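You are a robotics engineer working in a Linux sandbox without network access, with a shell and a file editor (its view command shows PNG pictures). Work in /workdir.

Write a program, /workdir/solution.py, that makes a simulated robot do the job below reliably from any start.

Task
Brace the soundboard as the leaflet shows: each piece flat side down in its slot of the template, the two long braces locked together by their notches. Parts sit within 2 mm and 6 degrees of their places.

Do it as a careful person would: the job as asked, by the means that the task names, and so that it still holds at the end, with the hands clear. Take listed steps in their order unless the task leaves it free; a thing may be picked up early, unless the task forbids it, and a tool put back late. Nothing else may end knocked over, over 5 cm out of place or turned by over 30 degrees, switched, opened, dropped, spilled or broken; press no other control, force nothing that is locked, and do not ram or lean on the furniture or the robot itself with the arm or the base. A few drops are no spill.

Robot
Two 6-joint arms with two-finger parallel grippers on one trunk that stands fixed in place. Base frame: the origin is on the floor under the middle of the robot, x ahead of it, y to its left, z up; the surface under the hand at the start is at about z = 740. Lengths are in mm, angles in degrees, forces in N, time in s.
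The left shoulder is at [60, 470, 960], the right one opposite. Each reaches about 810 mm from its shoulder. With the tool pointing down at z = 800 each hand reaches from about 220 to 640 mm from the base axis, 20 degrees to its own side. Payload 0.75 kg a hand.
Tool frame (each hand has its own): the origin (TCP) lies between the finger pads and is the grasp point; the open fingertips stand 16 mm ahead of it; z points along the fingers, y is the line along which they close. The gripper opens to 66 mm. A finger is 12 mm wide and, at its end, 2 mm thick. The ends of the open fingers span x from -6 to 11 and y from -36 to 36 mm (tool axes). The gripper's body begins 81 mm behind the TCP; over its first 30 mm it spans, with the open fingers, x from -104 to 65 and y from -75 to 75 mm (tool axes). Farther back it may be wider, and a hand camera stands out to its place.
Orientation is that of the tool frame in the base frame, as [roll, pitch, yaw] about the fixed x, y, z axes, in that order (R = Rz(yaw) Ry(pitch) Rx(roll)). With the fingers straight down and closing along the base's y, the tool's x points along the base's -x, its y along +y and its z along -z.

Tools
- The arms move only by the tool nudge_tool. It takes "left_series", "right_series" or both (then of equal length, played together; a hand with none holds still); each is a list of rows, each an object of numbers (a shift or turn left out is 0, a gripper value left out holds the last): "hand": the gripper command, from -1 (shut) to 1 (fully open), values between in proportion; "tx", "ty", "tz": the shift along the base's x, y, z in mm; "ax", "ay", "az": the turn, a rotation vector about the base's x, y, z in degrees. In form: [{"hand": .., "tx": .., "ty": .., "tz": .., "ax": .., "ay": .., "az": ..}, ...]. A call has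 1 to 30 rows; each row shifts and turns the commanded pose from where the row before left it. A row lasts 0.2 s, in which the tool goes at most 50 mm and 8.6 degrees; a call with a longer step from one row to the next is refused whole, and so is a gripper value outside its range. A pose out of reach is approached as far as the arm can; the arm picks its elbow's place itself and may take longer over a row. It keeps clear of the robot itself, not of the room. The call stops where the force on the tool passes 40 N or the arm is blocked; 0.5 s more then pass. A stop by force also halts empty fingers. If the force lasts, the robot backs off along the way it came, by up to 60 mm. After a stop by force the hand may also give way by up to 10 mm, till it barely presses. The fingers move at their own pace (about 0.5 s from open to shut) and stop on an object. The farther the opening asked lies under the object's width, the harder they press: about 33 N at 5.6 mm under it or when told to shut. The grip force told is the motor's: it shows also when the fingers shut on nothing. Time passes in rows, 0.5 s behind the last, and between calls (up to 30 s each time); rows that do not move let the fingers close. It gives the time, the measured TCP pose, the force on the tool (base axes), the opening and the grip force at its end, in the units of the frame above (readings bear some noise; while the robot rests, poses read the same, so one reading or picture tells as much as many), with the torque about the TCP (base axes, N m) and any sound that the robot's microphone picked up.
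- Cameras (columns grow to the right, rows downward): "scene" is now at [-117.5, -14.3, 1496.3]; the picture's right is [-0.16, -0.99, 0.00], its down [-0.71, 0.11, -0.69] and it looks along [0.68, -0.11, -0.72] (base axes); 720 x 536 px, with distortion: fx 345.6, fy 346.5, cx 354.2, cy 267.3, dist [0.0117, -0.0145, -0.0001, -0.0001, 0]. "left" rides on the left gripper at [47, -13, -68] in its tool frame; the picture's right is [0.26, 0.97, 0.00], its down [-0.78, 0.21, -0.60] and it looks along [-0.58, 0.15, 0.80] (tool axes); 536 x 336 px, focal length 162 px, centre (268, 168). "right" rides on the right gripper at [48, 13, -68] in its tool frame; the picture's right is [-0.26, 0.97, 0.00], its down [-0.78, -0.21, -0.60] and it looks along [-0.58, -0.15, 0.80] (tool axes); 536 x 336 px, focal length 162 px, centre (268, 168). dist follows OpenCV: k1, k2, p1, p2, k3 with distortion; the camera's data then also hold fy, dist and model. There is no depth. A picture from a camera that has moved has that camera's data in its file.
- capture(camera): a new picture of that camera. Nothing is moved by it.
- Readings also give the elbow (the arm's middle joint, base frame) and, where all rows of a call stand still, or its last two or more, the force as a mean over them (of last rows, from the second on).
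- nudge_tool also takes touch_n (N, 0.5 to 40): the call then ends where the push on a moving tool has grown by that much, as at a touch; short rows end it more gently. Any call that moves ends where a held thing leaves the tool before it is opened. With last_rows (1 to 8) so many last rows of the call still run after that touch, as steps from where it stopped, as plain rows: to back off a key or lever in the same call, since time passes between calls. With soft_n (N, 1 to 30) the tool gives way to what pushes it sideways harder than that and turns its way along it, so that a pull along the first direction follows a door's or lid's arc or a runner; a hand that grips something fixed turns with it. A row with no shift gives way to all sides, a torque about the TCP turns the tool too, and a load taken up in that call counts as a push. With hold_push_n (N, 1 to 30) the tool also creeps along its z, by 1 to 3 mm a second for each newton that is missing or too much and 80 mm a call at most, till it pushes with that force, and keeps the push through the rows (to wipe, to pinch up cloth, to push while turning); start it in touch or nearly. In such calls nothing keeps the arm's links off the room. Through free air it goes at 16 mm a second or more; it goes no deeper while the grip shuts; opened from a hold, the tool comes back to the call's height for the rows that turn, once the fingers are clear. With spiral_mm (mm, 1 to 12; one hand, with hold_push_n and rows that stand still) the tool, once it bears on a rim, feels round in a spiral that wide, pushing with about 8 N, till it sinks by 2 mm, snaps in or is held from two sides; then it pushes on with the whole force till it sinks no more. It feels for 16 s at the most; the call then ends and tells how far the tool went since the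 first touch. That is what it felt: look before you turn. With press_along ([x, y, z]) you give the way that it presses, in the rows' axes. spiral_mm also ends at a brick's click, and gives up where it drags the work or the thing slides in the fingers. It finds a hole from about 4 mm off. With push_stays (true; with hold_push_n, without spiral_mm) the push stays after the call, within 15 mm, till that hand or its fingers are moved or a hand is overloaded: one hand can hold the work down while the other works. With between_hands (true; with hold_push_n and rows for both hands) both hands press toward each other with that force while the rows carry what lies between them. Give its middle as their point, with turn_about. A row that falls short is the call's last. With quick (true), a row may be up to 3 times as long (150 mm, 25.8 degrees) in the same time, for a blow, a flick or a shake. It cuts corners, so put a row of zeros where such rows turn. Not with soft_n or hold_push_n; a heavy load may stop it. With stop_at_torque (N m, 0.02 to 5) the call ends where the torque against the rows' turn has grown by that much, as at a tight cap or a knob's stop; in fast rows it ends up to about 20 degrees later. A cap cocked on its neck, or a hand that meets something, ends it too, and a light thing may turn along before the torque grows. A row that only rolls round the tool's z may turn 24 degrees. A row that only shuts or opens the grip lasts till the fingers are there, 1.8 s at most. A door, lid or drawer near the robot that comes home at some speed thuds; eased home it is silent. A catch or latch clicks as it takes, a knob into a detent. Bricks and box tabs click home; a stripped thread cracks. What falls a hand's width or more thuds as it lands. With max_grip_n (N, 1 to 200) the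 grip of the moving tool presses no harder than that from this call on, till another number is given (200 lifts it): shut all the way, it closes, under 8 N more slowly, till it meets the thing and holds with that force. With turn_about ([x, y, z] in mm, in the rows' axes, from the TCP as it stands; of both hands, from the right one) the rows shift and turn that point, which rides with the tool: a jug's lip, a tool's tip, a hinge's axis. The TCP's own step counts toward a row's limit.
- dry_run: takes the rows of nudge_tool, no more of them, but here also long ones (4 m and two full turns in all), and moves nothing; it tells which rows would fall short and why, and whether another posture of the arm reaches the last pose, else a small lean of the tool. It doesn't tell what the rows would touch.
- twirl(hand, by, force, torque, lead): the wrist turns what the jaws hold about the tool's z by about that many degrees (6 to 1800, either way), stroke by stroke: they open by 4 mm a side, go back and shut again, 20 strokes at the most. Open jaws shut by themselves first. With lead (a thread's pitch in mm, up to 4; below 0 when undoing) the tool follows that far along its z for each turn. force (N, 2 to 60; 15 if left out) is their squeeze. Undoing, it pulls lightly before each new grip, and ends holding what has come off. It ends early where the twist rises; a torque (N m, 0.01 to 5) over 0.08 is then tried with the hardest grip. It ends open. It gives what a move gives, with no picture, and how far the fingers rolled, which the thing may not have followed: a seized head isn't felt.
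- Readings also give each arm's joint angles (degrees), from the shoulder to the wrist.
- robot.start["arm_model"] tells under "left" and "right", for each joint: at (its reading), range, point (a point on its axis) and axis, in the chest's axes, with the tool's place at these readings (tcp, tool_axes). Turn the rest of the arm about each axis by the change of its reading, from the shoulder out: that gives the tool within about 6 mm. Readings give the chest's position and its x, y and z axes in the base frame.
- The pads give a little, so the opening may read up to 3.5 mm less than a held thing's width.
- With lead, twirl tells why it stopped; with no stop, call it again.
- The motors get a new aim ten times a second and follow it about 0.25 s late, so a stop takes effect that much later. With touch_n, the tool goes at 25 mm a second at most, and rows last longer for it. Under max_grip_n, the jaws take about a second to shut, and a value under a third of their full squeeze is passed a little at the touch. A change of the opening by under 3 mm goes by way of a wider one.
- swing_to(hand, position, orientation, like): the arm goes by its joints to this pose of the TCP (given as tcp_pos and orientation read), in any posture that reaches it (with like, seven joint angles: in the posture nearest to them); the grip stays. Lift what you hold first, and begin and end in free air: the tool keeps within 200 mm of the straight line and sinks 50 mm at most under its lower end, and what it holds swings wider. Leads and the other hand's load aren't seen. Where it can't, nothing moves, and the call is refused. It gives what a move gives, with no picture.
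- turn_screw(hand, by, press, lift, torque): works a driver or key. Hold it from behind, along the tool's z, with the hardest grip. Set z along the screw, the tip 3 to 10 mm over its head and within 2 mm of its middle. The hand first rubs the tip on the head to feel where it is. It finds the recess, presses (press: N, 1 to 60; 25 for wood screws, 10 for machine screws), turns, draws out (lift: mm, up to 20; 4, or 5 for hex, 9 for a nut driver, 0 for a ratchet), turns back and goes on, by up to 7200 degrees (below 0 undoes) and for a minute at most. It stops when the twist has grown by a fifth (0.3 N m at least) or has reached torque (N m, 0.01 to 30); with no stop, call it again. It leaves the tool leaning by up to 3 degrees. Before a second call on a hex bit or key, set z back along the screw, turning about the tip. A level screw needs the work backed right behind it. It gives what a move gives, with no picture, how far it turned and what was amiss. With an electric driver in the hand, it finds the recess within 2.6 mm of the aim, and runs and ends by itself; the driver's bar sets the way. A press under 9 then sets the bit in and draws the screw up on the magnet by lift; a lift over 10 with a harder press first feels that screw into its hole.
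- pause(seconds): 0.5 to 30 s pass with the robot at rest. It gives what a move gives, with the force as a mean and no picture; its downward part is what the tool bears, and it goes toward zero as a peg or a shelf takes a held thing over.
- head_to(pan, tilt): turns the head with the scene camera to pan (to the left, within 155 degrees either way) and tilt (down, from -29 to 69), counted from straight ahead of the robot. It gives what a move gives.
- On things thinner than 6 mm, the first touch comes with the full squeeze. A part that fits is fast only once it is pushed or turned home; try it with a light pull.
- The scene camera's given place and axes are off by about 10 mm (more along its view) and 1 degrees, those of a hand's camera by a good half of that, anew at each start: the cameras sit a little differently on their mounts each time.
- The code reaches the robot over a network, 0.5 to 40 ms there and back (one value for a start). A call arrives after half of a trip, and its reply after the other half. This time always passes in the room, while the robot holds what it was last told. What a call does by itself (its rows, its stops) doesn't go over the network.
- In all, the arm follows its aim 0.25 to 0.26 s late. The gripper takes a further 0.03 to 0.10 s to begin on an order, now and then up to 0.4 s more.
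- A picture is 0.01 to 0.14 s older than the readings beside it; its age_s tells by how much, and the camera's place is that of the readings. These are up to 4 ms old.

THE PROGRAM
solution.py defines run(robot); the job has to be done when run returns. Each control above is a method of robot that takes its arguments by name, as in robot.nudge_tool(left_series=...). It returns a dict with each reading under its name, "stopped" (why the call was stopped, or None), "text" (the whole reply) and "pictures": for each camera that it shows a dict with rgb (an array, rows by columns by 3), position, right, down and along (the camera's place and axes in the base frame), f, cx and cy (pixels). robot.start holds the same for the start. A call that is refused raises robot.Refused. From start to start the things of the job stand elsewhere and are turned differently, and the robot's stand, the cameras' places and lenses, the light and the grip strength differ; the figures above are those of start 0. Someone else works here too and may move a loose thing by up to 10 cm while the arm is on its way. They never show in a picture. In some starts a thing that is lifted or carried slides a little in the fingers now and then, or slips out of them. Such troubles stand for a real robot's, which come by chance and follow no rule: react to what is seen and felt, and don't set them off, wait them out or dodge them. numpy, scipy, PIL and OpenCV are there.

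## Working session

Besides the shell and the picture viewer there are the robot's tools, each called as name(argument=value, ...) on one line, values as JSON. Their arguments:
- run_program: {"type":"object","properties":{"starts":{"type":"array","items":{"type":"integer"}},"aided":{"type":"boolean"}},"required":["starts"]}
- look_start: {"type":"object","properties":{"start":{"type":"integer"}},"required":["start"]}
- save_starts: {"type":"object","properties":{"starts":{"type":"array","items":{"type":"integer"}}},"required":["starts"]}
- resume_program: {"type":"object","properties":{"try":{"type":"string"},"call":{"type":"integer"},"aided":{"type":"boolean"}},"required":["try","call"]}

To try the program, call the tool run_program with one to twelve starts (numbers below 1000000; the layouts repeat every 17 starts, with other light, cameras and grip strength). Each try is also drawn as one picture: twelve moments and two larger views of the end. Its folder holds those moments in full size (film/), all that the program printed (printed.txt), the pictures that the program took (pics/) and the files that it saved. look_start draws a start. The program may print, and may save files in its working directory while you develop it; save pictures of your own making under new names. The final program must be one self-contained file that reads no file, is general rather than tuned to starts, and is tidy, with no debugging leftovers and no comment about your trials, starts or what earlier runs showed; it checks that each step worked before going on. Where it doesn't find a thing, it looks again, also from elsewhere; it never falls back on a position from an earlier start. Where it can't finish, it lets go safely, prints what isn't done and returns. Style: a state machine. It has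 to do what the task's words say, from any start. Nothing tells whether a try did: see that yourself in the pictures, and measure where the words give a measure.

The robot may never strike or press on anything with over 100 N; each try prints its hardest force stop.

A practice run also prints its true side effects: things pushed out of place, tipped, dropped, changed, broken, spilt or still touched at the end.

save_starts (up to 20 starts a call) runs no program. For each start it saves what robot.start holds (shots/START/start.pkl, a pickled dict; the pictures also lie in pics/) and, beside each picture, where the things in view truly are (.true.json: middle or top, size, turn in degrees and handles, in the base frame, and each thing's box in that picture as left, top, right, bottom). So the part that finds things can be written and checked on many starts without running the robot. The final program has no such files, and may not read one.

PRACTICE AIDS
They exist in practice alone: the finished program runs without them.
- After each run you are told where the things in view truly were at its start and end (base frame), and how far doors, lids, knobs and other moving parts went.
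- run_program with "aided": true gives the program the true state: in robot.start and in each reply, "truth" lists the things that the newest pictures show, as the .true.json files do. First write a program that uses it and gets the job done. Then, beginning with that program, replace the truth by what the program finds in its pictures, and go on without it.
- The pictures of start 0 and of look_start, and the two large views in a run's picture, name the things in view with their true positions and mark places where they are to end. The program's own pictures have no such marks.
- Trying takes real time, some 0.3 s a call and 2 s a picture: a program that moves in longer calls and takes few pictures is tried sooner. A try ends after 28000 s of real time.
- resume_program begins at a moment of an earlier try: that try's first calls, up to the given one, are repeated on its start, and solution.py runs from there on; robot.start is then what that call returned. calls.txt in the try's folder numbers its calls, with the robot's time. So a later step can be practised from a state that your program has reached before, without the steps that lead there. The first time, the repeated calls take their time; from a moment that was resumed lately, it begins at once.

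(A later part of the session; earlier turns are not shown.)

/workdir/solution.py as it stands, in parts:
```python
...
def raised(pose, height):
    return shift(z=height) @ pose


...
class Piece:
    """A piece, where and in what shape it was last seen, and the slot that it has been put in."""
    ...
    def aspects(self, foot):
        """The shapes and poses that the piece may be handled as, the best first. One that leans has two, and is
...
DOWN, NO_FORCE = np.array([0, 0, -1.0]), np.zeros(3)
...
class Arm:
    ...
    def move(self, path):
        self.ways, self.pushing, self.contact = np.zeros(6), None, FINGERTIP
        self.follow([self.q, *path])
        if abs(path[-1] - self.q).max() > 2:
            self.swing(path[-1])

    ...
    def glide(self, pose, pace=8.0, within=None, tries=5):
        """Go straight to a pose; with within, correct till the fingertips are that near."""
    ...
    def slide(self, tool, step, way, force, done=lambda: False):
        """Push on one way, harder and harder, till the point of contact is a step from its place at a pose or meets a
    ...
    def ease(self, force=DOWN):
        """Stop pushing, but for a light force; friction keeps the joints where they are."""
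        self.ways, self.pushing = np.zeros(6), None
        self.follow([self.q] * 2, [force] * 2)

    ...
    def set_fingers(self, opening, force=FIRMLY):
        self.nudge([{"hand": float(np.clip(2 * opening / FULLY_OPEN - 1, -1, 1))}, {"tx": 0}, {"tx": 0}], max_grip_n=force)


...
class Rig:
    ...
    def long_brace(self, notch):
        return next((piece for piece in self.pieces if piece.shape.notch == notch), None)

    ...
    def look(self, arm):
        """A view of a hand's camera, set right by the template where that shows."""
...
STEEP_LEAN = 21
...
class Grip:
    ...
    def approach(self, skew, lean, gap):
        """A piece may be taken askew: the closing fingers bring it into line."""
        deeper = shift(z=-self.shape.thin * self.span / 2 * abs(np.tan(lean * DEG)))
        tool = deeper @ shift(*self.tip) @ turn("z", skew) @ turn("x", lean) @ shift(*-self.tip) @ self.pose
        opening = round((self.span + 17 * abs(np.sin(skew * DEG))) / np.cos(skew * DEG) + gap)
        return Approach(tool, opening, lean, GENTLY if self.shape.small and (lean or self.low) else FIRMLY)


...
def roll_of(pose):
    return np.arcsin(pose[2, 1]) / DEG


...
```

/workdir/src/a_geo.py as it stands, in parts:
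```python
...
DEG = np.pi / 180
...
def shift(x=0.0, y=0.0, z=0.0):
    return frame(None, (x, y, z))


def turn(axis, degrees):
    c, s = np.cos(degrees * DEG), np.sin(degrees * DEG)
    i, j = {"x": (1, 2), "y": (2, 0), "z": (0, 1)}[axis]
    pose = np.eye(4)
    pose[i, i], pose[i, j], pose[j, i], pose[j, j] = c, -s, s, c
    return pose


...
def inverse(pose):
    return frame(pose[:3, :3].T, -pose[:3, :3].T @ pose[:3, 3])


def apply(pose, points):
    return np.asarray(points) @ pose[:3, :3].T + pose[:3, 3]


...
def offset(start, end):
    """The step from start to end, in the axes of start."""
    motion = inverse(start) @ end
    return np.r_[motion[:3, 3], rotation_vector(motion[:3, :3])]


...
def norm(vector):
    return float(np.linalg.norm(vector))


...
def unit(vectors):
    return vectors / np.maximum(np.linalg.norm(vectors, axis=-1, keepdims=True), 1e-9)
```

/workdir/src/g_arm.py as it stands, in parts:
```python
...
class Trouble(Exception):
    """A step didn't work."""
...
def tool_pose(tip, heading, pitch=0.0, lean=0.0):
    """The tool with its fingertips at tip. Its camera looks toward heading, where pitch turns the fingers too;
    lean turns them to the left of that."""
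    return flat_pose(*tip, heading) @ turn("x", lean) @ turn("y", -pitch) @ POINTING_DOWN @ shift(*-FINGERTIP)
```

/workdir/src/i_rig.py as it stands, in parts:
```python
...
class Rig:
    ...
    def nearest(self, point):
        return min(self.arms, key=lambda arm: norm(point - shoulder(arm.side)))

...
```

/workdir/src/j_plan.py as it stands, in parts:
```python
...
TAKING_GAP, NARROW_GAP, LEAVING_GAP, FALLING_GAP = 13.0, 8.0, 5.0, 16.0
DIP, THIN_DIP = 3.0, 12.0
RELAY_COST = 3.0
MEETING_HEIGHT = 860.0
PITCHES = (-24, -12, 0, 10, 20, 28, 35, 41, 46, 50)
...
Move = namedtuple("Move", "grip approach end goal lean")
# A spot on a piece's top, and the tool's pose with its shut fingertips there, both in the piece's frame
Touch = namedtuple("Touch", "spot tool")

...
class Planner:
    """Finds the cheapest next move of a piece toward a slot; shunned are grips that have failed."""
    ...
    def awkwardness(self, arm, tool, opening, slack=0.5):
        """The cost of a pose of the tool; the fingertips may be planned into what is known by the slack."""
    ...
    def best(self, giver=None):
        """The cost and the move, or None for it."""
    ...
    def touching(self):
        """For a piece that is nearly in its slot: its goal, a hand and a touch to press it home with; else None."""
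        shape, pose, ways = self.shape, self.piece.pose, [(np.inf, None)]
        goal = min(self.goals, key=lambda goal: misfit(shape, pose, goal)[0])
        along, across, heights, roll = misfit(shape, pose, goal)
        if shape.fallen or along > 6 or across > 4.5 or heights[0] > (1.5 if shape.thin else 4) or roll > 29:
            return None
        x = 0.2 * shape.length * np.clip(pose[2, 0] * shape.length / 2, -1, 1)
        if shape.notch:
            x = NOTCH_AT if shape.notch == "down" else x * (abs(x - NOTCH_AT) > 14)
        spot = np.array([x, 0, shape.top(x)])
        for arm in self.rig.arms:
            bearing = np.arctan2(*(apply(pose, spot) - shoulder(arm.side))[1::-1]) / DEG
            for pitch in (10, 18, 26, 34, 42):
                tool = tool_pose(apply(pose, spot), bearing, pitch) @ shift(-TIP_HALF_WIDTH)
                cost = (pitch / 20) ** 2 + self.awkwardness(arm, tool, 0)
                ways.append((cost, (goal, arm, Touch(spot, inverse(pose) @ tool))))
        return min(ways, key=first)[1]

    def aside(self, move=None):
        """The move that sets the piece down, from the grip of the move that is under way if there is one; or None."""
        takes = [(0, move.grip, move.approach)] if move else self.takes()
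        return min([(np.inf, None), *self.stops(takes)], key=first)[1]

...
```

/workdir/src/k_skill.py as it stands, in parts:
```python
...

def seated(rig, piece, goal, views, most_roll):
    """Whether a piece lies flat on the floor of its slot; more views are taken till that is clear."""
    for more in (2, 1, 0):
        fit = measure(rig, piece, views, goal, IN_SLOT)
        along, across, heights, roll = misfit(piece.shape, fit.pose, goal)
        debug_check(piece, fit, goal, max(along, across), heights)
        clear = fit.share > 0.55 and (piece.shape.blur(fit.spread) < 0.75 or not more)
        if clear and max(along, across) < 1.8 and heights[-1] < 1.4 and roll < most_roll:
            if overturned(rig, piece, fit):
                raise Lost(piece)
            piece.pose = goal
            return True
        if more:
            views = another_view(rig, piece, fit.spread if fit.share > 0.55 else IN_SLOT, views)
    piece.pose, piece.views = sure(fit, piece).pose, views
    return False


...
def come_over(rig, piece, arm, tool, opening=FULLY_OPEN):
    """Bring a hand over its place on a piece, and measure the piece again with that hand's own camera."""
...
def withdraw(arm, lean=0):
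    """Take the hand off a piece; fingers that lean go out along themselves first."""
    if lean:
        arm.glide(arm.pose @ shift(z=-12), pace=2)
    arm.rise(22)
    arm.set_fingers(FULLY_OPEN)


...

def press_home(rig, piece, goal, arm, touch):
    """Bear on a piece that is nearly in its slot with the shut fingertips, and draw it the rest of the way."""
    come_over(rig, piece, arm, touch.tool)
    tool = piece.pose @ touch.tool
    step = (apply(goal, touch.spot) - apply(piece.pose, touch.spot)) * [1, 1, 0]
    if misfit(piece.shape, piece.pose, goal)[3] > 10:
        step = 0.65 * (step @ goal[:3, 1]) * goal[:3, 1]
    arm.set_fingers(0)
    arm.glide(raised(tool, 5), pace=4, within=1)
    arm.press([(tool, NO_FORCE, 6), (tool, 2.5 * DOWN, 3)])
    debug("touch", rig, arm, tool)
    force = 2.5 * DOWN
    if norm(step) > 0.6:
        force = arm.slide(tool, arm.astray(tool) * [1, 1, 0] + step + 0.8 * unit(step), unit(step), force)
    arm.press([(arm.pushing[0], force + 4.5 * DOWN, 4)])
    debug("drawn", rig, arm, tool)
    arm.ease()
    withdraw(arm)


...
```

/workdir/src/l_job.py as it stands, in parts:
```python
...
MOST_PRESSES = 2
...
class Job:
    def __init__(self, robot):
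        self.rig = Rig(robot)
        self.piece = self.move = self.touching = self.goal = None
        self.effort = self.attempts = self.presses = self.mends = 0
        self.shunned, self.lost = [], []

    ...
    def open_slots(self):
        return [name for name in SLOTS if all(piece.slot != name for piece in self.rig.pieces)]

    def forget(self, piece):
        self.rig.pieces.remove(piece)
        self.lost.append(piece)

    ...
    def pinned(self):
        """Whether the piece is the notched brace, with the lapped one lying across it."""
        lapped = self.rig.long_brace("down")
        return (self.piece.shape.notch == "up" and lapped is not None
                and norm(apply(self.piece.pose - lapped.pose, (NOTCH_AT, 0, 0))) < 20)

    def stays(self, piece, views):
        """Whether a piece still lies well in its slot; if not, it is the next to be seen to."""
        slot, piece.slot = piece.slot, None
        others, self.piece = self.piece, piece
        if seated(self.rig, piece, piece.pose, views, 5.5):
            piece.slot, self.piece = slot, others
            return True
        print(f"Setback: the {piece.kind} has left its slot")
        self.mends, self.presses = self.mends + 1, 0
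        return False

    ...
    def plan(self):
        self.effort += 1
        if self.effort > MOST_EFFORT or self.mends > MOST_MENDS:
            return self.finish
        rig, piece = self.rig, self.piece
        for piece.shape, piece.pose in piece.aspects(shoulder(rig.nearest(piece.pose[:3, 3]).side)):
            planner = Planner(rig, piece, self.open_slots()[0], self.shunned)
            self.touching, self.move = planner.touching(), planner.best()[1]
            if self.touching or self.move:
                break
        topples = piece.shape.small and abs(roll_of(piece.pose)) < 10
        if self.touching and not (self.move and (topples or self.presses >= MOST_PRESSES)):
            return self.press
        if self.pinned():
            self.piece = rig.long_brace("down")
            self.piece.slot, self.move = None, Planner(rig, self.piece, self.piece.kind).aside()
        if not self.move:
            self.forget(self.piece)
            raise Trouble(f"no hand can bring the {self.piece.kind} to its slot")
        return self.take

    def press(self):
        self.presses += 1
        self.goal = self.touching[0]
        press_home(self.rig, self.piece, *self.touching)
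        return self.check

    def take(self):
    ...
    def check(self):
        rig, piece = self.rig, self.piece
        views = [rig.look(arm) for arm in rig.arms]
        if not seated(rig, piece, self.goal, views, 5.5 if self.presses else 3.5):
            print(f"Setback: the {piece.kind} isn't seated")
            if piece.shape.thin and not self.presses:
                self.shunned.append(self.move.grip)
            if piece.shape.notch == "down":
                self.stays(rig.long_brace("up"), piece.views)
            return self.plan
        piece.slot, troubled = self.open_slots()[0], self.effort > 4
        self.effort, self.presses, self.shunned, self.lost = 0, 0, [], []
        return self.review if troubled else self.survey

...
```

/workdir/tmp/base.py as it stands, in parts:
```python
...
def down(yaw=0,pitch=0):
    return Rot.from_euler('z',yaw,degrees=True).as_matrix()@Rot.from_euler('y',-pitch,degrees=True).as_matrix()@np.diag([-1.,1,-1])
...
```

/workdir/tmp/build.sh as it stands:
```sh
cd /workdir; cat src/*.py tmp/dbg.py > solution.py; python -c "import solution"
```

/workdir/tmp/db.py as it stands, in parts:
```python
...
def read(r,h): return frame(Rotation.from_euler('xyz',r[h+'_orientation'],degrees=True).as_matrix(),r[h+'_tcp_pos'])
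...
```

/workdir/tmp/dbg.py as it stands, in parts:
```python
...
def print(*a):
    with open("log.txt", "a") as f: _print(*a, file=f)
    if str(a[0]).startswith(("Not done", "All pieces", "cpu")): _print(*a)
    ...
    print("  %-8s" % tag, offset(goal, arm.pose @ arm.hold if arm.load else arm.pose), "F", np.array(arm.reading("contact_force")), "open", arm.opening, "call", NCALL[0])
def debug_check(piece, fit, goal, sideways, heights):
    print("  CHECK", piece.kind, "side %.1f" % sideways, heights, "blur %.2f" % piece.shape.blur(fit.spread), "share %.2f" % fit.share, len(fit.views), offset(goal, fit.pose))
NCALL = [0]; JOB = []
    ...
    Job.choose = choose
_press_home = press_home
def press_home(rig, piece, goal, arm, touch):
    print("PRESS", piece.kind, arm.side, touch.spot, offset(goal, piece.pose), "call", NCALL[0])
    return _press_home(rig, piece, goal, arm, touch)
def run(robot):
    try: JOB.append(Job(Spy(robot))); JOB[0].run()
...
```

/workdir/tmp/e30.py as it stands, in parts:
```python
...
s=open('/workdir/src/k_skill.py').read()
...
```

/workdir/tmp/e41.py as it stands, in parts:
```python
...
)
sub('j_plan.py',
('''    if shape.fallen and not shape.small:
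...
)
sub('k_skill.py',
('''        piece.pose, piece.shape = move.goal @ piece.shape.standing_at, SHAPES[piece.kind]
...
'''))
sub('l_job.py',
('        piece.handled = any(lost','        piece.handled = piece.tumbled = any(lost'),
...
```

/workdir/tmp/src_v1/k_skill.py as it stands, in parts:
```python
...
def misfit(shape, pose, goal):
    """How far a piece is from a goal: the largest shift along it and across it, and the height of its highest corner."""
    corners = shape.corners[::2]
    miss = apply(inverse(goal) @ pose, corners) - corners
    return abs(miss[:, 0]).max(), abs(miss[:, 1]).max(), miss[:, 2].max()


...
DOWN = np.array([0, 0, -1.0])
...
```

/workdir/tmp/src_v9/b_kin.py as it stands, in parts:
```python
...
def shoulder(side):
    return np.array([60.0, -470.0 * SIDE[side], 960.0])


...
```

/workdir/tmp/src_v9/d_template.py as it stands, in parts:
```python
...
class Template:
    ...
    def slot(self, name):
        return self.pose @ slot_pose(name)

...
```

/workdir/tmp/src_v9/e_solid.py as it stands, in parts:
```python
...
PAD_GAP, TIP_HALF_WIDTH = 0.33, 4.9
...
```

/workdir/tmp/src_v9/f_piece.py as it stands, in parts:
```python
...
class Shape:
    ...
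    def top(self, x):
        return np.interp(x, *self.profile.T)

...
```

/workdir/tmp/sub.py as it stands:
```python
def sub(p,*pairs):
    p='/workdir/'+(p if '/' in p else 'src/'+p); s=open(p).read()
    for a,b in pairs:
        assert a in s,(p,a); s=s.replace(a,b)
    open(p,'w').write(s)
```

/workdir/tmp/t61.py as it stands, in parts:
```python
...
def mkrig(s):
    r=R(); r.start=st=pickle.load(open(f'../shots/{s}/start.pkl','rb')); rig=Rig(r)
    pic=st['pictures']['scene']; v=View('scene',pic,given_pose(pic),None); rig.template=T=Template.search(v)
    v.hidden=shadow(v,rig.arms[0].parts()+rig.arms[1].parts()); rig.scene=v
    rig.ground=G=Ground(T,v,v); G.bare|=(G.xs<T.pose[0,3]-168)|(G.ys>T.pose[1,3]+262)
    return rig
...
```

```bash
cd /workdir; grep -h "^STOP" runs/029*/log.txt | cut -c1-100 | sed -E 's/STOP [0-9]+//; s/row [0-9]+//' | sort | uniq -c; for r in 218 31; do awk '/^PRESS/{n++; b=""} {b=b"\n"$0} /no hand can/{print b; exit}' runs/029_start$r/log.txt | grep -vE "FALLEN" | sed -E 's/ +/ /g; s/ sd \[[^]]*\]//' | cut -c1-150 | head -22; done; echo; grep -h -A5 "^PRESS" runs/029*/log.txt | grep -E "^PRESS|touch|slid|drawn" | sed -E 's/ +/ /g; s/ open.*//; s/ call.*//; s/PRESS finger brace right \[[^]]*\]/\nP/' | python -c "
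import sys,re
t=sys.stdin.read()
for b in t.split('\nP'):
    o=[]
    for l in b.strip().split('\n'):
        m=re.findall(r'\[([^]]*)\]',l)
        if not m: continue
        v=[float(x) for x in m[0].split()]
        o.append(l.split('[')[0].strip()+' '+' '.join('%.1f'%x for x in v[:(4 if len(m)==1 else 3)]))
    print(' |'.join(o))"
```

```text
      1  nudge_tool stopped in  (right hand): the force on the tool passed its limit at 40 N (t
     15  nudge_tool stopped in  (right hand): the held thing left the tool; the commanded pose 

PRESS finger brace right [ 0.27 0. 11. ] [ -0.81 -1.29 0.56 -21.34 -0.1 0.08] call 320
 fit073 finger brace [ 0.09 -0.14 0.02 -1.13 0.1 -0.03] hits [37, 54, 58, 57, 58] [39, 58, 58, 58, 58] share 0.97 strain 5 [1, 1, 1, 1, 1]
 touch [-0.53 -0.78 0.34 0.28 -0.23 -0.13] F [1.8 0.8 3.9] open 0.0 call 325
 slid 1.5 [-4.15 -0.77 1.09 0.06 -1.24 -0.18] F [-9.5 -7.6 6.8] open 0.0 call 326
 drawn [-4.57 -0.68 1.63 -0.1 -1.84 0.02] F [ 6. 5.8 10.6] open 0.0 call 327
 fit074 finger brace [-0.74 0.62 0.77 10.02 1.07 0.76] hits [0, 29] [0, 58] share 0.50 strain 5 [1, 1]
 CHECK finger brace side 1.0 [-0.22 0.55 1. 1.76] blur 1.44 share 0.50 2 [-0.74 0.62 0.77 10.02 1.07 0.76]
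 fit075 finger brace [-0.67 0.59 0.8 12.62 1.56 -0.13] hits [0, 30, 31] [0, 58, 58] share 0.53 strain 8 [1, 1, 1]
 CHECK finger brace side 0.7 [-0.56 0.64 0.97 2.17] blur 1.19 share 0.53 3 [-0.67 0.59 0.8 12.62 1.56 -0.13]
 fit076 finger brace [-0.62 0.77 1.18 11.92 0.62 -0.16] hits [0, 25, 31, 9] [0, 58, 58, 39] share 0.42 strain 7 [1, 1, 1, 1]
 CHECK finger brace side 0.9 [0.21 0.7 1.65 2.14] blur 0.94 share 0.42 4 [-0.62 0.77 1.18 11.92 0.62 -0.16]
Setback: the finger brace isn't where it should be
 fit077 finger brace [ 0.32 -0.61 0.59 -12.97 -0.67 2.16] hits [15, 34, 36] [58, 58, 58] share 0.49 strain 5 [1, 1, 1]
 fit078 finger brace [ 0.22 -0.91 0.47 -14.84 -1.52 1.62] hits [15, 32, 37] [58, 58, 58] share 0.48 strain 5 [1, 1, 1]
 fit079 finger brace [ 0.98 0.7 1.7 -6.29 -1.21 2.65] hits [15, 34, 36] [58, 58, 58] share 0.49 strain 4 [1, 1, 1]
 fit080 finger brace [ 0.27 0.27 1.55 -10.51 -1.25 0.69] hits [15, 37, 37] [58, 58, 58] share 0.51 strain 3 [1, 1, 1]
Setback: no hand can bring the finger brace to its slot

PRESS finger brace right [ 0.1 0. 11. ] [ -0.55 -0.93 0.7 -19.15 -0.04 0.03] call 343
 fit104 finger brace [ 0.03 -0.07 0.01 -0.64 0.06 0.01] hits [0, 58, 48, 58, 58] [0, 58, 48, 58, 58] share 1.00 strain 2 [1, 1, 1, 1, 1]
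 touch [ 0.73 -0.03 0.8 0.1 0.02 0.21] F [-7.1 -6. 6.6] open 0.0 call 349
 slid 1.5 [-2.66 0.45 1.37 -0.07 -0.98 0.24] F [0.6 0.9 5.2] open 0.0 call 350
 drawn [-2.66 0.31 1.37 0.08 -1.18 0.33] F [-1.3 0.2 13.6] open 0.0 call 351
 fit105 finger brace [-0.86 0.82 1.03 7.78 0.88 -0.57] hits [0, 33] [0, 58] share 0.57 strain 4 [1, 1]
 CHECK finger brace side 1.1 [0.21 0.91 1.15 1.86] blur 1.52 share 0.57 2 [-0.86 0.82 1.03 7.78 0.88 -0.57]
 fit106 finger brace [-0.99 -0.03 0.36 12.03 1.69 -0.54] hits [0, 33, 16] [0, 58, 39] share 0.51 strain 7 [1, 1, 1]
 CHECK finger brace side 1.0 [-1.03 0.3 0.43 1.76] blur 1.08 share 0.51 3 [-0.99 -0.03 0.36 12.03 1.69 -0.54]
 fit107 finger brace [-0.67 1.27 1.55 11.18 0.72 -0.28] hits [0, 30, 17, 23] [0, 58, 39, 44] share 0.50 strain 10 [1, 1, 1, 1]
 CHECK finger brace side 1.4 [0.59 1.16 1.95 2.52] blur 0.82 share 0.50 4 [-0.67 1.27 1.55 11.18 0.72 -0.28]
Setback: the finger brace isn't where it should be
 fit108 finger brace [ 0.56 0.49 2.28 -7.69 -2.65 1.82] hits [19, 37, 35] [58, 58, 58] share 0.52 strain 3 [1, 1, 1]
 fit109 finger brace [ 0.38 -0.36 1.42 -11.89 -2.21 1.89] hits [19, 36, 35] [58, 58, 58] share 0.52 strain 4 [1, 1, 1]
 fit110 finger brace [ 0.18 -0.63 1.23 -14.08 0.2 0.27] hits [16, 37, 37] [58, 58, 58] share 0.52 strain 5 [1, 1, 1]
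 fit111 finger brace [ 0.08 -1.2 0.67 -15.68 -1.49 1.13] hits [16, 37, 38] [58, 58, 58] share 0.52 strain 5 [1, 1, 1]
Setback: no hand can bring the finger brace to its slot


 -0.8 -1.6 1.1 -28.8 |touch -1.1 0.2 0.0 |slid 1.5 -5.1 1.5 2.7 |drawn -4.6 1.4 2.7
 -0.7 -1.5 0.8 -24.4 |touch -0.8 -0.6 -0.2 |slid 1.5 -3.5 -0.1 2.4 |drawn -3.9 -0.2 2.9
 -0.9 -1.3 0.7 -22.5 |touch -1.6 -0.3 0.5 |slid 1.5 -4.4 -0.5 2.6 |drawn -4.9 -0.7 3.3
 -0.8 -1.1 0.7 -21.3 |touch -0.2 0.1 0.0 |slid 1.5 -3.5 0.4 2.2 |drawn -3.7 0.3 2.6
 0.7 -1.0 0.6 -21.1 |touch -0.8 0.0 0.7 |slid 1.5 -3.3 0.8 2.3 |drawn -3.7 0.8 3.0
 -0.8 -1.1 0.7 -22.0 |touch 1.2 -1.0 0.5 |slid 2.5 -2.4 -0.6 1.4 |drawn -2.6 -0.9 1.7
 -0.8 -1.2 0.6 -21.1 |touch 0.7 -0.3 -0.4 |slid 1.5 -1.9 -0.2 0.9 |drawn -1.7 -0.3 0.9
 -0.9 -1.3 0.6 -21.9 |touch -0.0 -0.4 -0.3 |slid 2.5 -2.9 0.3 1.3 |drawn -2.8 0.2 1.6
 -0.8 -1.1 0.7 -21.2 |touch 0.8 -0.4 0.6 |slid 2.5 -2.4 0.2 1.9 |drawn -2.3 0.0 2.1
 -0.6 -1.4 0.8 -23.9 |touch -0.3 -0.5 0.9 |slid 1.5 -3.1 0.0 2.5 |drawn -3.3 -0.2 2.8
 -0.8 -1.2 0.7 -21.5 |touch 0.7 -0.7 0.8 |slid 1.5 -2.1 -0.6 1.9 |drawn -1.4 -1.1 1.4
 -0.9 -1.2 0.7 -21.6 |touch 1.0 -1.1 0.5 |slid 1.5 -1.7 -0.9 1.4 |drawn -2.2 -1.3 2.0
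 -0.9 -1.5 0.8 -23.4 |touch 0.2 0.0 0.0 |slid 1.5 -2.9 0.4 1.4 |drawn -2.8 0.3 1.6
 -0.8 -0.1 0.2 17.5 |touch -1.7 1.1 0.2 |slid 7.5 -0.1 2.1 -0.7 |drawn 0.5 2.0 -0.8
 -0.8 -1.4 0.5 -21.5 |touch 0.5 -0.5 -0.7 |slid 2.5 -1.6 -0.1 0.4 |drawn -2.1 -0.1 0.8
 -0.8 -1.3 0.6 -21.3 |touch -0.5 -0.8 0.3 |slid 1.5 -4.2 -0.8 1.1 |drawn -4.6 -0.7 1.6
 -0.8 -1.2 0.7 -21.4 |touch 1.7 -0.5 -0.1 |slid 3.5 -0.4 -0.4 0.8 |drawn -0.1 -0.6 0.5
 -0.6 -1.5 0.9 -26.6 |touch 0.4 -0.3 -0.4 |slid 1.5 -3.1 0.5 1.2 |drawn -3.6 -0.0 1.8
 -0.7 -1.5 0.8 -24.8 |touch -2.5 0.1 0.5 |slid 1.5 -5.8 0.8 3.4 |drawn -6.3 1.1 3.7
 -0.6 -0.9 0.7 -19.1 |touch 0.7 -0.0 0.8 |slid 1.5 -2.7 0.5 1.4 |drawn -2.7 0.3 1.4
 0.9 1.4 0.7 23.0 |touch 1.9 0.1 0.2 |slid 3.5 -0.6 0.4 0.9 |drawn -1.1 0.5 1.2
 0.8 1.4 0.7 22.6 |touch 0.3 0.2 0.3 |slid 1.5 -2.2 0.2 1.4 |drawn -2.2 0.2 1.6
 0.9 1.6 0.9 26.0 |touch -1.6 0.6 0.2 |slid 1.5 -4.6 1.4 2.7 |drawn -4.9 1.4 3.2
 -0.8 -1.2 0.7 -21.8 |touch 0.9 0.2 0.2 |slid 2.5 -1.5 0.2 1.1 |drawn -1.5 0.2 1.4
 -0.8 -1.3 0.7 -22.7 |touch 0.0 0.5 0.6 |slid 1.5 -2.6 0.8 1.9 |drawn -2.9 0.9 2.4
 -0.9 -1.2 0.6 -21.2 |touch 0.8 0.1 0.2 |slid 1.5 -2.0 1.1 1.2 |drawn -1.8 1.0 1.4
 -0.8 -1.3 0.7 -22.8 |touch 1.2 0.4 0.1 |slid 2.5 -2.2 1.2 1.6 |drawn -1.6 0.8 1.0
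 -0.8 -1.3 0.7 -22.6 |touch -1.0 -1.7 0.7 |slid 1.5 -3.8 -1.4 2.6 |drawn -3.9 -1.3 2.8
 -0.9 -1.0 0.6 -17.8 |touch -0.6 -0.4 -0.6 |slid 1.5 -2.5 0.1 1.0 |drawn -2.3 -0.0 1.1
 -0.7 -1.3 0.8 -21.5 |touch -1.9 -0.3 -0.1 |slid 1.5 -4.6 0.3 2.1 |drawn -5.0 0.3 2.7
```

```bash
cd /workdir; for r in 218 31 49; do awk '/should be|left the tool/{b=""} {b=b"\n"$0} /no hand can/{print b; exit}' runs/029_start$r/log.txt | grep -E "share (0.[89]|1.0)" | sed -E 's/ +/ /g; s/ sd \[[^]]*\]//' | cut -c1-150 | head -3; done; cd tmp; python - <<'E'
import cv2,numpy as np
a=[cv2.imread('../runs/029_start%s.jpg'%n) for n in ('218/fit073','218/fit076','31/fit107')]
cv2.imwrite('v.png',cv2.resize(np.vstack(a),None,fx=0.62,fy=0.62,interpolation=cv2.INTER_AREA))
E
```

```text
 fit081 finger brace FALLEN [-0.06 1.19 0.55 13.95 2.21 0.77] hits [58, 50, 58] [58, 58, 58] share 0.95 strain 10 [1, 1, 1]
 fit082 finger brace FALLEN [-0.23 -0.78 -0.42 -2. -0.37 0.73] hits [58, 46, 58] [58, 58, 58] share 0.93 strain 9 [1, 1, 1]
 fit083 finger brace FALLEN [ 0.42 1.98 0.45 18.97 1.45 0.5 ] hits [58, 48, 58] [58, 58, 58] share 0.94 strain 13 [1, 1, 1]
 fit112 finger brace FALLEN [-0.04 -0.87 0.05 -1.96 -0.06 0.36] hits [58, 58, 47] [58, 58, 58] share 0.94 strain 3 [1, 1, 1]
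 fit113 finger brace FALLEN [ 0.67 0.82 0.13 10.74 -0.06 -0.53] hits [58, 58, 52] [58, 58, 58] share 0.97 strain 5 [1, 1, 1]
 fit114 finger brace FALLEN [ 0.71 2.56 -0.5 18.33 0.66 0.22] hits [58, 58, 52] [58, 58, 58] share 0.97 strain 9 [1, 1, 1]
 fit071 finger brace FALLEN [-0. -0.23 -1.6 -0.37 -1.11 0.27] hits [58, 51, 58] [58, 58, 58] share 0.96 strain 24 [1, 1, 1]
 fit072 finger brace FALLEN [-0.25 1.19 0.66 13.07 2.48 0.75] hits [58, 42, 58] [58, 58, 58] share 0.91 strain 19 [1, 1, 1]
 fit073 finger brace FALLEN [ 0.28 1.93 0.09 17.4 2.42 0.77] hits [58, 42, 58] [58, 58, 58] share 0.91 strain 20 [1, 1, 1]
```

View /workdir/tmp/v.png

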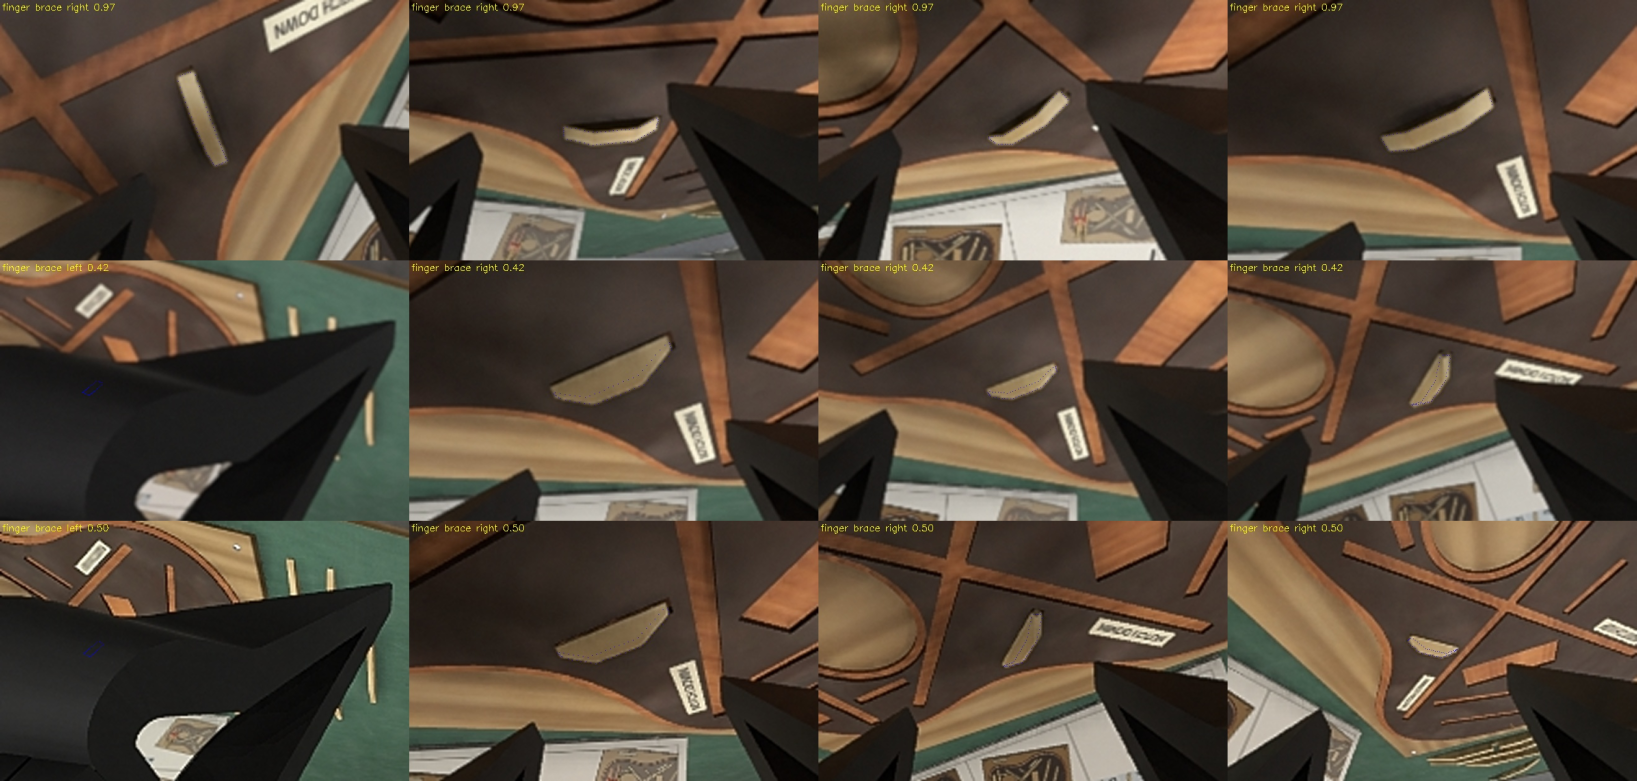

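```bash
cd /workdir; sed -n 1,60p src/f_piece.py | cut -c1-150; grep -n "^class Piece" -A26 src/f_piece.py; grep -n "^class Fallen" -A32 src/f_piece.py | cut -c1-160
```

```text
# ----------------------------------------------------------------------------
# The pieces. A piece's frame lies in the middle of its flat side; x runs along
# it (to the notch, where it has one) and z up. It is known by the outline of
# its upper face, which is the brightest thing about.
# ----------------------------------------------------------------------------

NOTCH_WIDTH, NOTCH_DEPTH = 9.0, 8.0


class Shape:
    """A bar whose upper face follows a profile of (x, height)."""

    fallen, on_side, as_upright = False, False, np.eye(4)

    def __init__(self, width, profile, notch=None):
        self.plain, self.postures, self.profile = self, [self], np.array(profile, float)
        length, self.height = 2 * self.profile[-1, 0], self.profile[:, 1].max()
        self.length, self.width, self.notch = length, width, notch
        self.high = np.array([length / 2, width / 2, self.height])
        self.low = self.high * [-1, -1, 0]
        self.corners = box(self.low, self.high)
        self.bulk = filled(self.corners, (int(length / 6), 3, 2))
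        self.small, self.thin = bool(length < 60), bool(length > 60 and self.height < 8)
        self.yaws = 360 if notch or self.on_side else 180
        x, y = np.reshape(np.meshgrid(np.linspace(-0.5, 0.5, int(length)) * length,
                                      np.linspace(-0.5, 0.5, int(width) + 6) * width), (2, -1))
        self.skin = np.c_[x, np.minimum(y, self.flank(x)), self.top(x)]
        along = np.linspace(1.5 - length / 2, length / 2 - 1.5, int(np.clip(length / 2, 24, 110)))
        if notch == "up":
            along = along[abs(along - NOTCH_AT) > NOTCH_WIDTH / 2 + 1.5]
        across = np.linspace(1.3 - width / 2, self.flank(length / 2) - 1.3, max(5, int(width / 2)))
        rims = [(along, self.flank(along), (self.flank(along - 0.5) - self.flank(along + 0.5), 1)), (along, -width / 2, (0, -1))]
        rims += [(sign * length / 2, across, (sign, 0)) for sign in (1, -1)]
        x, y, ox, oy = np.hstack([np.broadcast_arrays(x, y, *out) for x, y, out in rims])
        rise = (self.top(0.999 * x + 0.01) - self.top(0.999 * x - 0.01)) / 0.02
        self.points = np.c_[x, y, self.top(x)]
        self.faces = unit(np.c_[-rise, 0 * x, 1 + 0 * x])
        self.outwards = unit(np.c_[ox, oy, ox * rise])
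        self.tangents = np.cross(self.faces, self.outwards)
        self.at_end, self.inner = oy == 0, np.zeros(len(x), bool)
        # For the coarse search: two to four stretches of each side, and the two ends
        stretches = 4 if length > 150 else 2
        group = np.where(self.at_end, 2 * stretches + (ox > 0), (x / length + 0.5) * stretches // 1 + stretches * (oy > 0))
        self.coarse = np.array([np.flatnonzero(group == g)[np.linspace(0, (group == g).sum() - 1, 5).round().astype(int)]
                                for g in range(2 * stretches + 2)])

    def top(self, x):
        return np.interp(x, *self.profile.T)

    def flank(self, x):
        return self.width / 2

    def outlined(self, postures):
        """This shape for a piece that leans: known by the outline round the upper faces of these postures of it."""
        shape, frames = copy.copy(self), [inverse(self.as_upright) @ each.as_upright for each in postures]
        shape.postures, shape.at_end = postures, np.concatenate([each.at_end for each in postures])
        shape.points = np.vstack([apply(pose, each.points) for pose, each in zip(frames, postures)])
        shape.faces, shape.outwards, shape.tangents = np.hstack([
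            np.array([each.faces, each.outwards, each.tangents]) @ pose[:3, :3].T for pose, each in zip(frames, postures)])
        shape.inner = (shape.outwards @ np.array(frames)[:, :3, 2].T > 0.7).any(1)
189:class Piece:
190-    """A piece, where and in what shape it was last seen, and the slot that it has been put in."""
191-
192-    def __init__(self, kind, pose):
193-        self.kind, self.shape, self.pose, self.slot = kind, SHAPES[kind], pose, None
194-        self.views = []
195-        self.told_apart = self.handled = self.tumbled = False
196-
197-    def aspects(self, foot):
198-        """The shapes and poses that the piece may be handled as, the best first. One that leans has two, and is
199-        rather handled as upright if it leans toward the arm's foot."""
200-        upright = self.pose @ inverse(self.shape.as_upright)
201-        toward = upright[:2, 2] @ (foot - upright[:3, 3])[:2] > 0
202-        favour = -0.2 if not toward else 0.1 if self.shape.small else 0.58
203-        ways = sorted(((shape.outlined(self.shape.postures), upright @ shape.as_upright) for shape in [SHAPES[self.kind], *FALLEN[self.kind]]),
204-                      key=lambda way: favour * way[0].fallen - way[1][2, 2])
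205-        return ways[:1] + [(shape, pose) for shape, pose in ways[1:2] if pose[2, 2] > 0.3]
206-
207-
208-def candidates(shape, views, places, stances, count):
209-    """Likely poses of a piece, best first, with their merits. Its middle is over one of the places."""
210-    view, poses = views[0], []
211-    pale, woody, seen = view.layers(0).transpose(2, 0, 1)
212-    across = 2 * int((shape.width + 16) * view.focal[0] / norm(places.mean(0) - view.eye)) + 3
213-    standing_out = (pale - cv2.erode(blurred(pale, 1), np.ones((across, across))) > 0.3) & (woody > 0.4)
214-    possible = cv2.dilate((standing_out | (seen < 0.5)).astype(np.float32), np.ones((2, 2)))
215-    spine = np.linspace(-0.42, 0.42, 9) * shape.length
125:class FallenShape(Shape):
126-    """A piece that has fallen on one side or the other (way 1 or -1); its flat side faces -y."""
127-
128-    fallen, on_side, tipping_leans = True, True, (68, 76)
129-
130-    def __init__(self, upright, way):
131-        self.upright, self.way = upright, way
132-        super().__init__(upright.height, tapered(upright.length, upright.width))
133-        self.standing_at = shift(y=-(self.width + self.height) / 2)
134-        self.as_upright = turn("z", 90 - 90 * way) @ turn("x", 90) @ shift(y=self.width / 2, z=-self.height / 2)
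135-
136-    def flank(self, x):
137-        return self.upright.top(self.way * x) - self.width / 2
138-
139-
140-class OverturnedShape(Shape):
141-    """A piece that lies flat side up."""
142-
143-    fallen, tipping_leans = True, (-45, 45)
144-
145-    def __init__(self, upright):
146-        super().__init__(upright.width, tapered(upright.length, upright.height))
147-        self.standing_at, self.as_upright = np.eye(4), turn("x", 180) @ shift(z=-self.height)
148-
149-
150-def tapered(length, height, taper=1.0, end=None):
151-    half, end = length / 2, end or height
152-    return (-half, end), (taper - half, height), (half - taper, height), (half, end)
153-
154-
155-LONG_PROFILE = ((-146, 4), (-98.5, 12.1), (-59.5, 10), (-13.5, 16), (96, 16), (146, 4))
156-SHAPES = {
157-    "bridge plate": Shape(32, tapered(84, 4.4)),
```

```bash
cd /workdir/tmp; python - <<'E'
from sub import sub
sub('j_plan.py',
("""# A spot on a piece's top, and the tool's pose with its shut fingertips there, both in the piece's frame
Touch = namedtuple("Touch", "spot tool")""","""# A spot on a piece and the tool's pose with its shut fingertips there, both in the piece's frame; where the piece is to go
Touch = namedtuple("Touch", "arm spot tool goal")"""),
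("DIP, THIN_DIP = 3.0, 12.0\n","DIP, THIN_DIP = 3.0, 12.0\nDRAW = 11.0\n"),
("""        \"\"\"For a piece that is nearly in its slot: its goal, a hand and a touch to press it home with; else None.\"\"\"
        shape, pose, ways = self.shape, self.piece.pose, [(np.inf, None)]
""","""        \"\"\"For a piece that is nearly in its slot, the touch to press it home with; else None.\"\"\"
        shape, pose = self.shape, self.piece.pose
"""),
("""        spot = np.array([x, 0, shape.top(x)])
        for arm in self.rig.arms:
            bearing = np.arctan2(*(apply(pose, spot) - shoulder(arm.side))[1::-1]) / DEG
            for pitch in (10, 18, 26, 34, 42):
                tool = tool_pose(apply(pose, spot), bearing, pitch) @ shift(-TIP_HALF_WIDTH)
                cost = (pitch / 20) ** 2 + self.awkwardness(arm, tool, 0)
                ways.append((cost, (goal, arm, Touch(spot, inverse(pose) @ tool))))
""","""        return self.touch(np.array([x, 0, shape.top(x)]), goal)

    def drawing(self):
        \"\"\"The touch that hooks behind the piece's highest edge, and draws it toward the nearest arm; or None.\"\"\"
        pose = self.piece.pose
        away = unit((pose[:3, 3] - shoulder(self.rig.nearest(pose[:3, 3]).side)) * [1, 1, 0])
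        edges = apply(pose, self.shape.corners * [0, 1, 1])
        hook = edges[np.argmax(edges @ (0.3 * away - DOWN))] + 2.5 * away + 2 * DOWN
        return self.touch(apply(inverse(pose), hook), shift(*-DRAW * away) @ pose)

    def touch(self, spot, goal):
        pose, ways = self.piece.pose, [(np.inf, None)]
        for arm in self.rig.arms:
            bearing = np.arctan2(*(apply(pose, spot) - shoulder(arm.side))[1::-1]) / DEG
            for pitch in (10, 18, 26, 34, 42, 50):
                tool = tool_pose(apply(pose, spot), bearing, pitch) @ shift(-TIP_HALF_WIDTH)
                cost = (pitch / 20) ** 2 + self.awkwardness(arm, tool, 0)
                ways.append((cost, Touch(arm, spot, inverse(pose) @ tool, goal)))
"""))
sub('k_skill.py',
("""def press_home(rig, piece, goal, arm, touch):
    \"\"\"Bear on a piece that is nearly in its slot with the shut fingertips, and draw it the rest of the way.\"\"\"
""","""def bear_on(rig, piece, touch):
    \"\"\"Bear on a piece with the shut fingertips, draw it to where it is to go, and press it down.\"\"\"
    arm, goal = touch.arm, touch.goal
"""))
sub('l_job.py',
("self.piece = self.move = self.touching = self.goal = None","self.piece = self.move = self.touch = self.goal = None"),
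("""            self.touching, self.move = planner.touching(), planner.best()[1]
            if self.touching or self.move:""","""            self.touch, self.move = planner.touching(), planner.best()[1]
            if self.touch or self.move:"""),
("        if self.touching and not (","        if self.touch and not ("),
("""            self.piece.slot, self.move = None, Planner(rig, self.piece, self.piece.kind).aside()
        if not self.move:
            self.forget(self.piece)
            raise Trouble(f"no hand can bring the {self.piece.kind} to its slot")
        return self.take
""","""            self.piece.slot, planner = None, Planner(rig, self.piece, self.piece.kind)
            self.move = planner.aside()
        if self.move:
            return self.take
        self.touch = planner.drawing()
        if not self.touch:
            self.forget(self.piece)
            raise Trouble(f"no hand can bring the {self.piece.kind} to its slot")
        return self.draw
"""),
("""        self.goal = self.touching[0]
        press_home(self.rig, self.piece, *self.touching)
        return self.check
""","""        self.goal = self.touch.goal
        bear_on(self.rig, self.piece, self.touch)
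        return self.check

    def draw(self):
        \"\"\"Shift a piece that no hand can take where it lies.\"\"\"
        bear_on(self.rig, self.piece, self.touch)
        self.piece.handled, self.piece.tumbled, self.presses = True, True, 0
        return self.examine
"""))
sub('tmp/dbg.py',
("""_press_home = press_home
def press_home(rig, piece, goal, arm, touch):
    print("PRESS", piece.kind, arm.side, touch.spot, offset(goal, piece.pose), "call", NCALL[0])
    return _press_home(rig, piece, goal, arm, touch)
""","""_bear_on = bear_on
def bear_on(rig, piece, touch):
    d = offset(touch.goal, piece.pose); drawn = norm(d[3:]) < 1e-3
    up = piece.pose @ inverse(piece.shape.as_upright)
    if drawn: d = min((offset(rig.template.slot(JOB[0].open_slots()[0]) @ turn("z", y), up) for y in (0, 180)), key=lambda d: norm(d[3:]))
    print("PRESS", "DRAW" * int(drawn), piece.kind, touch.arm.side, touch.spot, d, "call", NCALL[0])
    return _bear_on(rig, piece, touch)
"""))
E
grep -n "def plan" -A28 ../src/l_job.py
```

```text
130:    def plan(self):
131-        self.effort += 1
132-        if self.effort > MOST_EFFORT or self.mends > MOST_MENDS:
133-            return self.finish
134-        rig, piece = self.rig, self.piece
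135-        for piece.shape, piece.pose in piece.aspects(shoulder(rig.nearest(piece.pose[:3, 3]).side)):
136-            planner = Planner(rig, piece, self.open_slots()[0], self.shunned)
137-            self.touch, self.move = planner.touching(), planner.best()[1]
138-            if self.touch or self.move:
139-                break
140-        topples = piece.shape.small and abs(roll_of(piece.pose)) < 10
141-        if self.touch and not (self.move and (topples or self.presses >= MOST_PRESSES)):
142-            return self.press
143-        if self.pinned():
144-            self.piece = rig.long_brace("down")
145-            self.piece.slot, planner = None, Planner(rig, self.piece, self.piece.kind)
146-            self.move = planner.aside()
147-        if self.move:
148-            return self.take
149-        self.touch = planner.drawing()
150-        if not self.touch:
151-            self.forget(self.piece)
152-            raise Trouble(f"no hand can bring the {self.piece.kind} to its slot")
153-        return self.draw
154-
155-    def press(self):
156-        self.presses += 1
157-        self.goal = self.touch.goal
158-        bear_on(self.rig, self.piece, self.touch)
```

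```bash
cd /workdir/tmp; python - <<'E'
from sub import sub
sub('l_job.py',
("""        topples = piece.shape.small and abs(roll_of(piece.pose)) < 10
        if self.touch and not (self.move and (topples or self.presses >= MOST_PRESSES)):
            return self.press
        if self.pinned():
            self.piece = rig.long_brace("down")
            self.piece.slot, planner = None, Planner(rig, self.piece, self.piece.kind)
            self.move = planner.aside()
        if self.move:
            return self.take
        self.touch = planner.drawing()
        if not self.touch:
            self.forget(self.piece)
            raise Trouble(f"no hand can bring the {self.piece.kind} to its slot")
        return self.draw
""","""        if self.touch:
            self.goal = self.touch.goal
            if in_place(piece.shape, piece.pose, self.goal, 3.5):
                return self.check
            if not self.better_taken():
                return self.press
        if self.pinned():
            self.piece = rig.long_brace("down")
            self.piece.slot, self.move = None, Planner(rig, self.piece, self.piece.kind).aside()
        return self.take if self.move else self.draw
"""),
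("""        self.presses += 1
        self.goal = self.touch.goal
""","""        self.presses += 1
"""),
("""        bear_on(self.rig, self.piece, self.touch)
        self.piece.handled, self.piece.tumbled, self.presses = True, True, 0
""","""        piece, touch = self.piece, Planner(self.rig, self.piece, self.open_slots()[0]).drawing()
        if not touch:
            self.forget(piece)
            raise Trouble(f"no hand can bring the {piece.kind} to its slot")
        bear_on(self.rig, piece, touch)
        piece.handled, piece.tumbled, self.presses = True, True, 0
"""),
("""    def stays(self, piece, views):""","""    def better_taken(self):
        \"\"\"Whether a piece that is nearly in its slot is rather put in anew than pressed; a small one topples easily.\"\"\"
        topples = self.piece.shape.small and abs(roll_of(self.piece.pose)) < 10
        return self.move and (self.presses >= MOST_PRESSES or topples and abs(self.move.approach.lean) < STEEP_LEAN)

    def stays(self, piece, views):"""),
("if piece.shape.thin and not self.presses:","if piece.shape.thin and self.move and not self.presses:"))
sub('k_skill.py',
("""        along, across, heights, roll = misfit(piece.shape, fit.pose, goal)
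        debug_check(piece, fit, goal, max(along, across), heights)
""","""        debug_check(piece, fit, goal)
"""),
("        if clear and max(along, across) < 1.8 and heights[-1] < 1.4 and roll < most_roll:","        if clear and in_place(piece.shape, fit.pose, goal, most_roll):"),
("""def seated(rig,""","""def in_place(shape, pose, goal, most_roll):
    along, across, heights, roll = misfit(shape, pose, goal)
    return max(along, across) < 1.8 and heights[-1] < 1.4 and roll < most_roll


def seated(rig,"""))
sub('tmp/dbg.py',
("def debug_check(piece, fit, goal, sideways, heights):\n","def debug_check(piece, fit, goal):\n    along, across, heights, roll = misfit(piece.shape, fit.pose, goal); sideways = max(along, across)\n"))
E
cat > exp12.py <<'E'

ONLY = ["far lower finger brace"]
Job.open_slots = lambda self: [n for n in ONLY if all(p.slot != n for p in self.rig.pieces)]
_check = Job.check
def check(self):
    nxt = _check(self)
    if self.piece and self.piece.slot and NCALL[0] < 400:
        piece = self.piece; piece.slot = None; piece.views = [self.rig.look(self.rig.arms[1])]
        print("NOTE topple")
        touch = Planner(self.rig, piece, ONLY[0]).touching()
        way = piece.pose[:3, 1] * np.sign(piece.pose[:3, 1] @ (piece.pose[:3, 3] - shoulder("right")))
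        arm = touch.arm; come_over(self.rig, piece, arm, touch.tool); tool = shift(*-5 * way + 3 * DOWN) @ piece.pose @ touch.tool
        arm.set_fingers(0); arm.glide(raised(tool, 8), pace=4, within=1)
        arm.press([(tool, NO_FORCE, 6), (tool, 1.5 * DOWN, 3)])
        arm.slide(tool, 7 * way, way, 1.5 * DOWN); arm.ease(); withdraw(arm)
        piece.tumbled = True
        return self.examine
    return nxt
Job.check = check
_plan = Job.plan
def plan(self):
    return self.finish if NCALL[0] > 520 else _plan(self)
Job.plan = plan
Job.review = Job.finish
E
cd ..; cat src/*.py tmp/dbg.py tmp/exp12.py > solution.py; python -c "import solution"; cd tmp; grep -n "def mkrig" -A12 t61.py | head -30; cat > t73.py <<'E'
exec(open('t61.py').read().split('\nfor ')[0])
rig=mkrig(14)
slot=rig.template.slot("far lower finger brace")
for roll in (55,-55,90):
    p=Piece("finger brace",slot@shift(0,np.sign(roll)*2.3,2.9)@turn("x",roll))
    for p.shape,p.pose in p.aspects(shoulder('right')):
        pl=Planner(rig,p,"far lower finger brace"); t=pl.drawing()
        print(roll,p.shape.fallen,pl.best()[0],t and (apply(inverse(slot)@p.pose,t.spot).round(1),np.arccos(-(p.pose@t.tool)[2,2])/DEG))
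E
python t73.py
```

```text
3:def mkrig(s):
4-    r=R(); r.start=st=pickle.load(open(f'../shots/{s}/start.pkl','rb')); rig=Rig(r)
5-    pic=st['pictures']['scene']; v=View('scene',pic,given_pose(pic),None); rig.template=T=Template.search(v)
6-    v.hidden=shadow(v,rig.arms[0].parts()+rig.arms[1].parts()); rig.scene=v
7-    rig.ground=G=Ground(T,v,v); G.bare|=(G.xs<T.pose[0,3]-168)|(G.ys>T.pose[1,3]+262)
8-    return rig
9-def rolled(th):
10-    # upright piece rolled by th in its slot, resting on the floor or the rims
11-    a=abs(th)*DEG; s=np.sign(th)
12-    if abs(th)<=70: z=0; y=min(3.95-2.8*np.tan(a),3.5) if abs(th)>20 else 3.0
13-    else: z=2.8-7.5/np.tan(a); y=-3.6
14-    return shift(0,-s*y,z)@turn('x',th)@shift(0,s*3.5,0)
15-class F: pass
55 True inf (array([ 0.4, -2.2, 10.1]), np.float64(34.00000000000001))
55 False 19.098121345649062 (array([ 0.4, -2.2, 10.1]), np.float64(34.00000000000001))
-55 True inf (array([ 0.4,  7.2, 10.1]), np.float64(34.000000000000014))
-55 False inf (array([ 0.4,  7.2, 10.1]), np.float64(34.00000000000001))
90 True inf (array([0.4, 4.8, 4.4]), np.float64(34.000000000000014))
```

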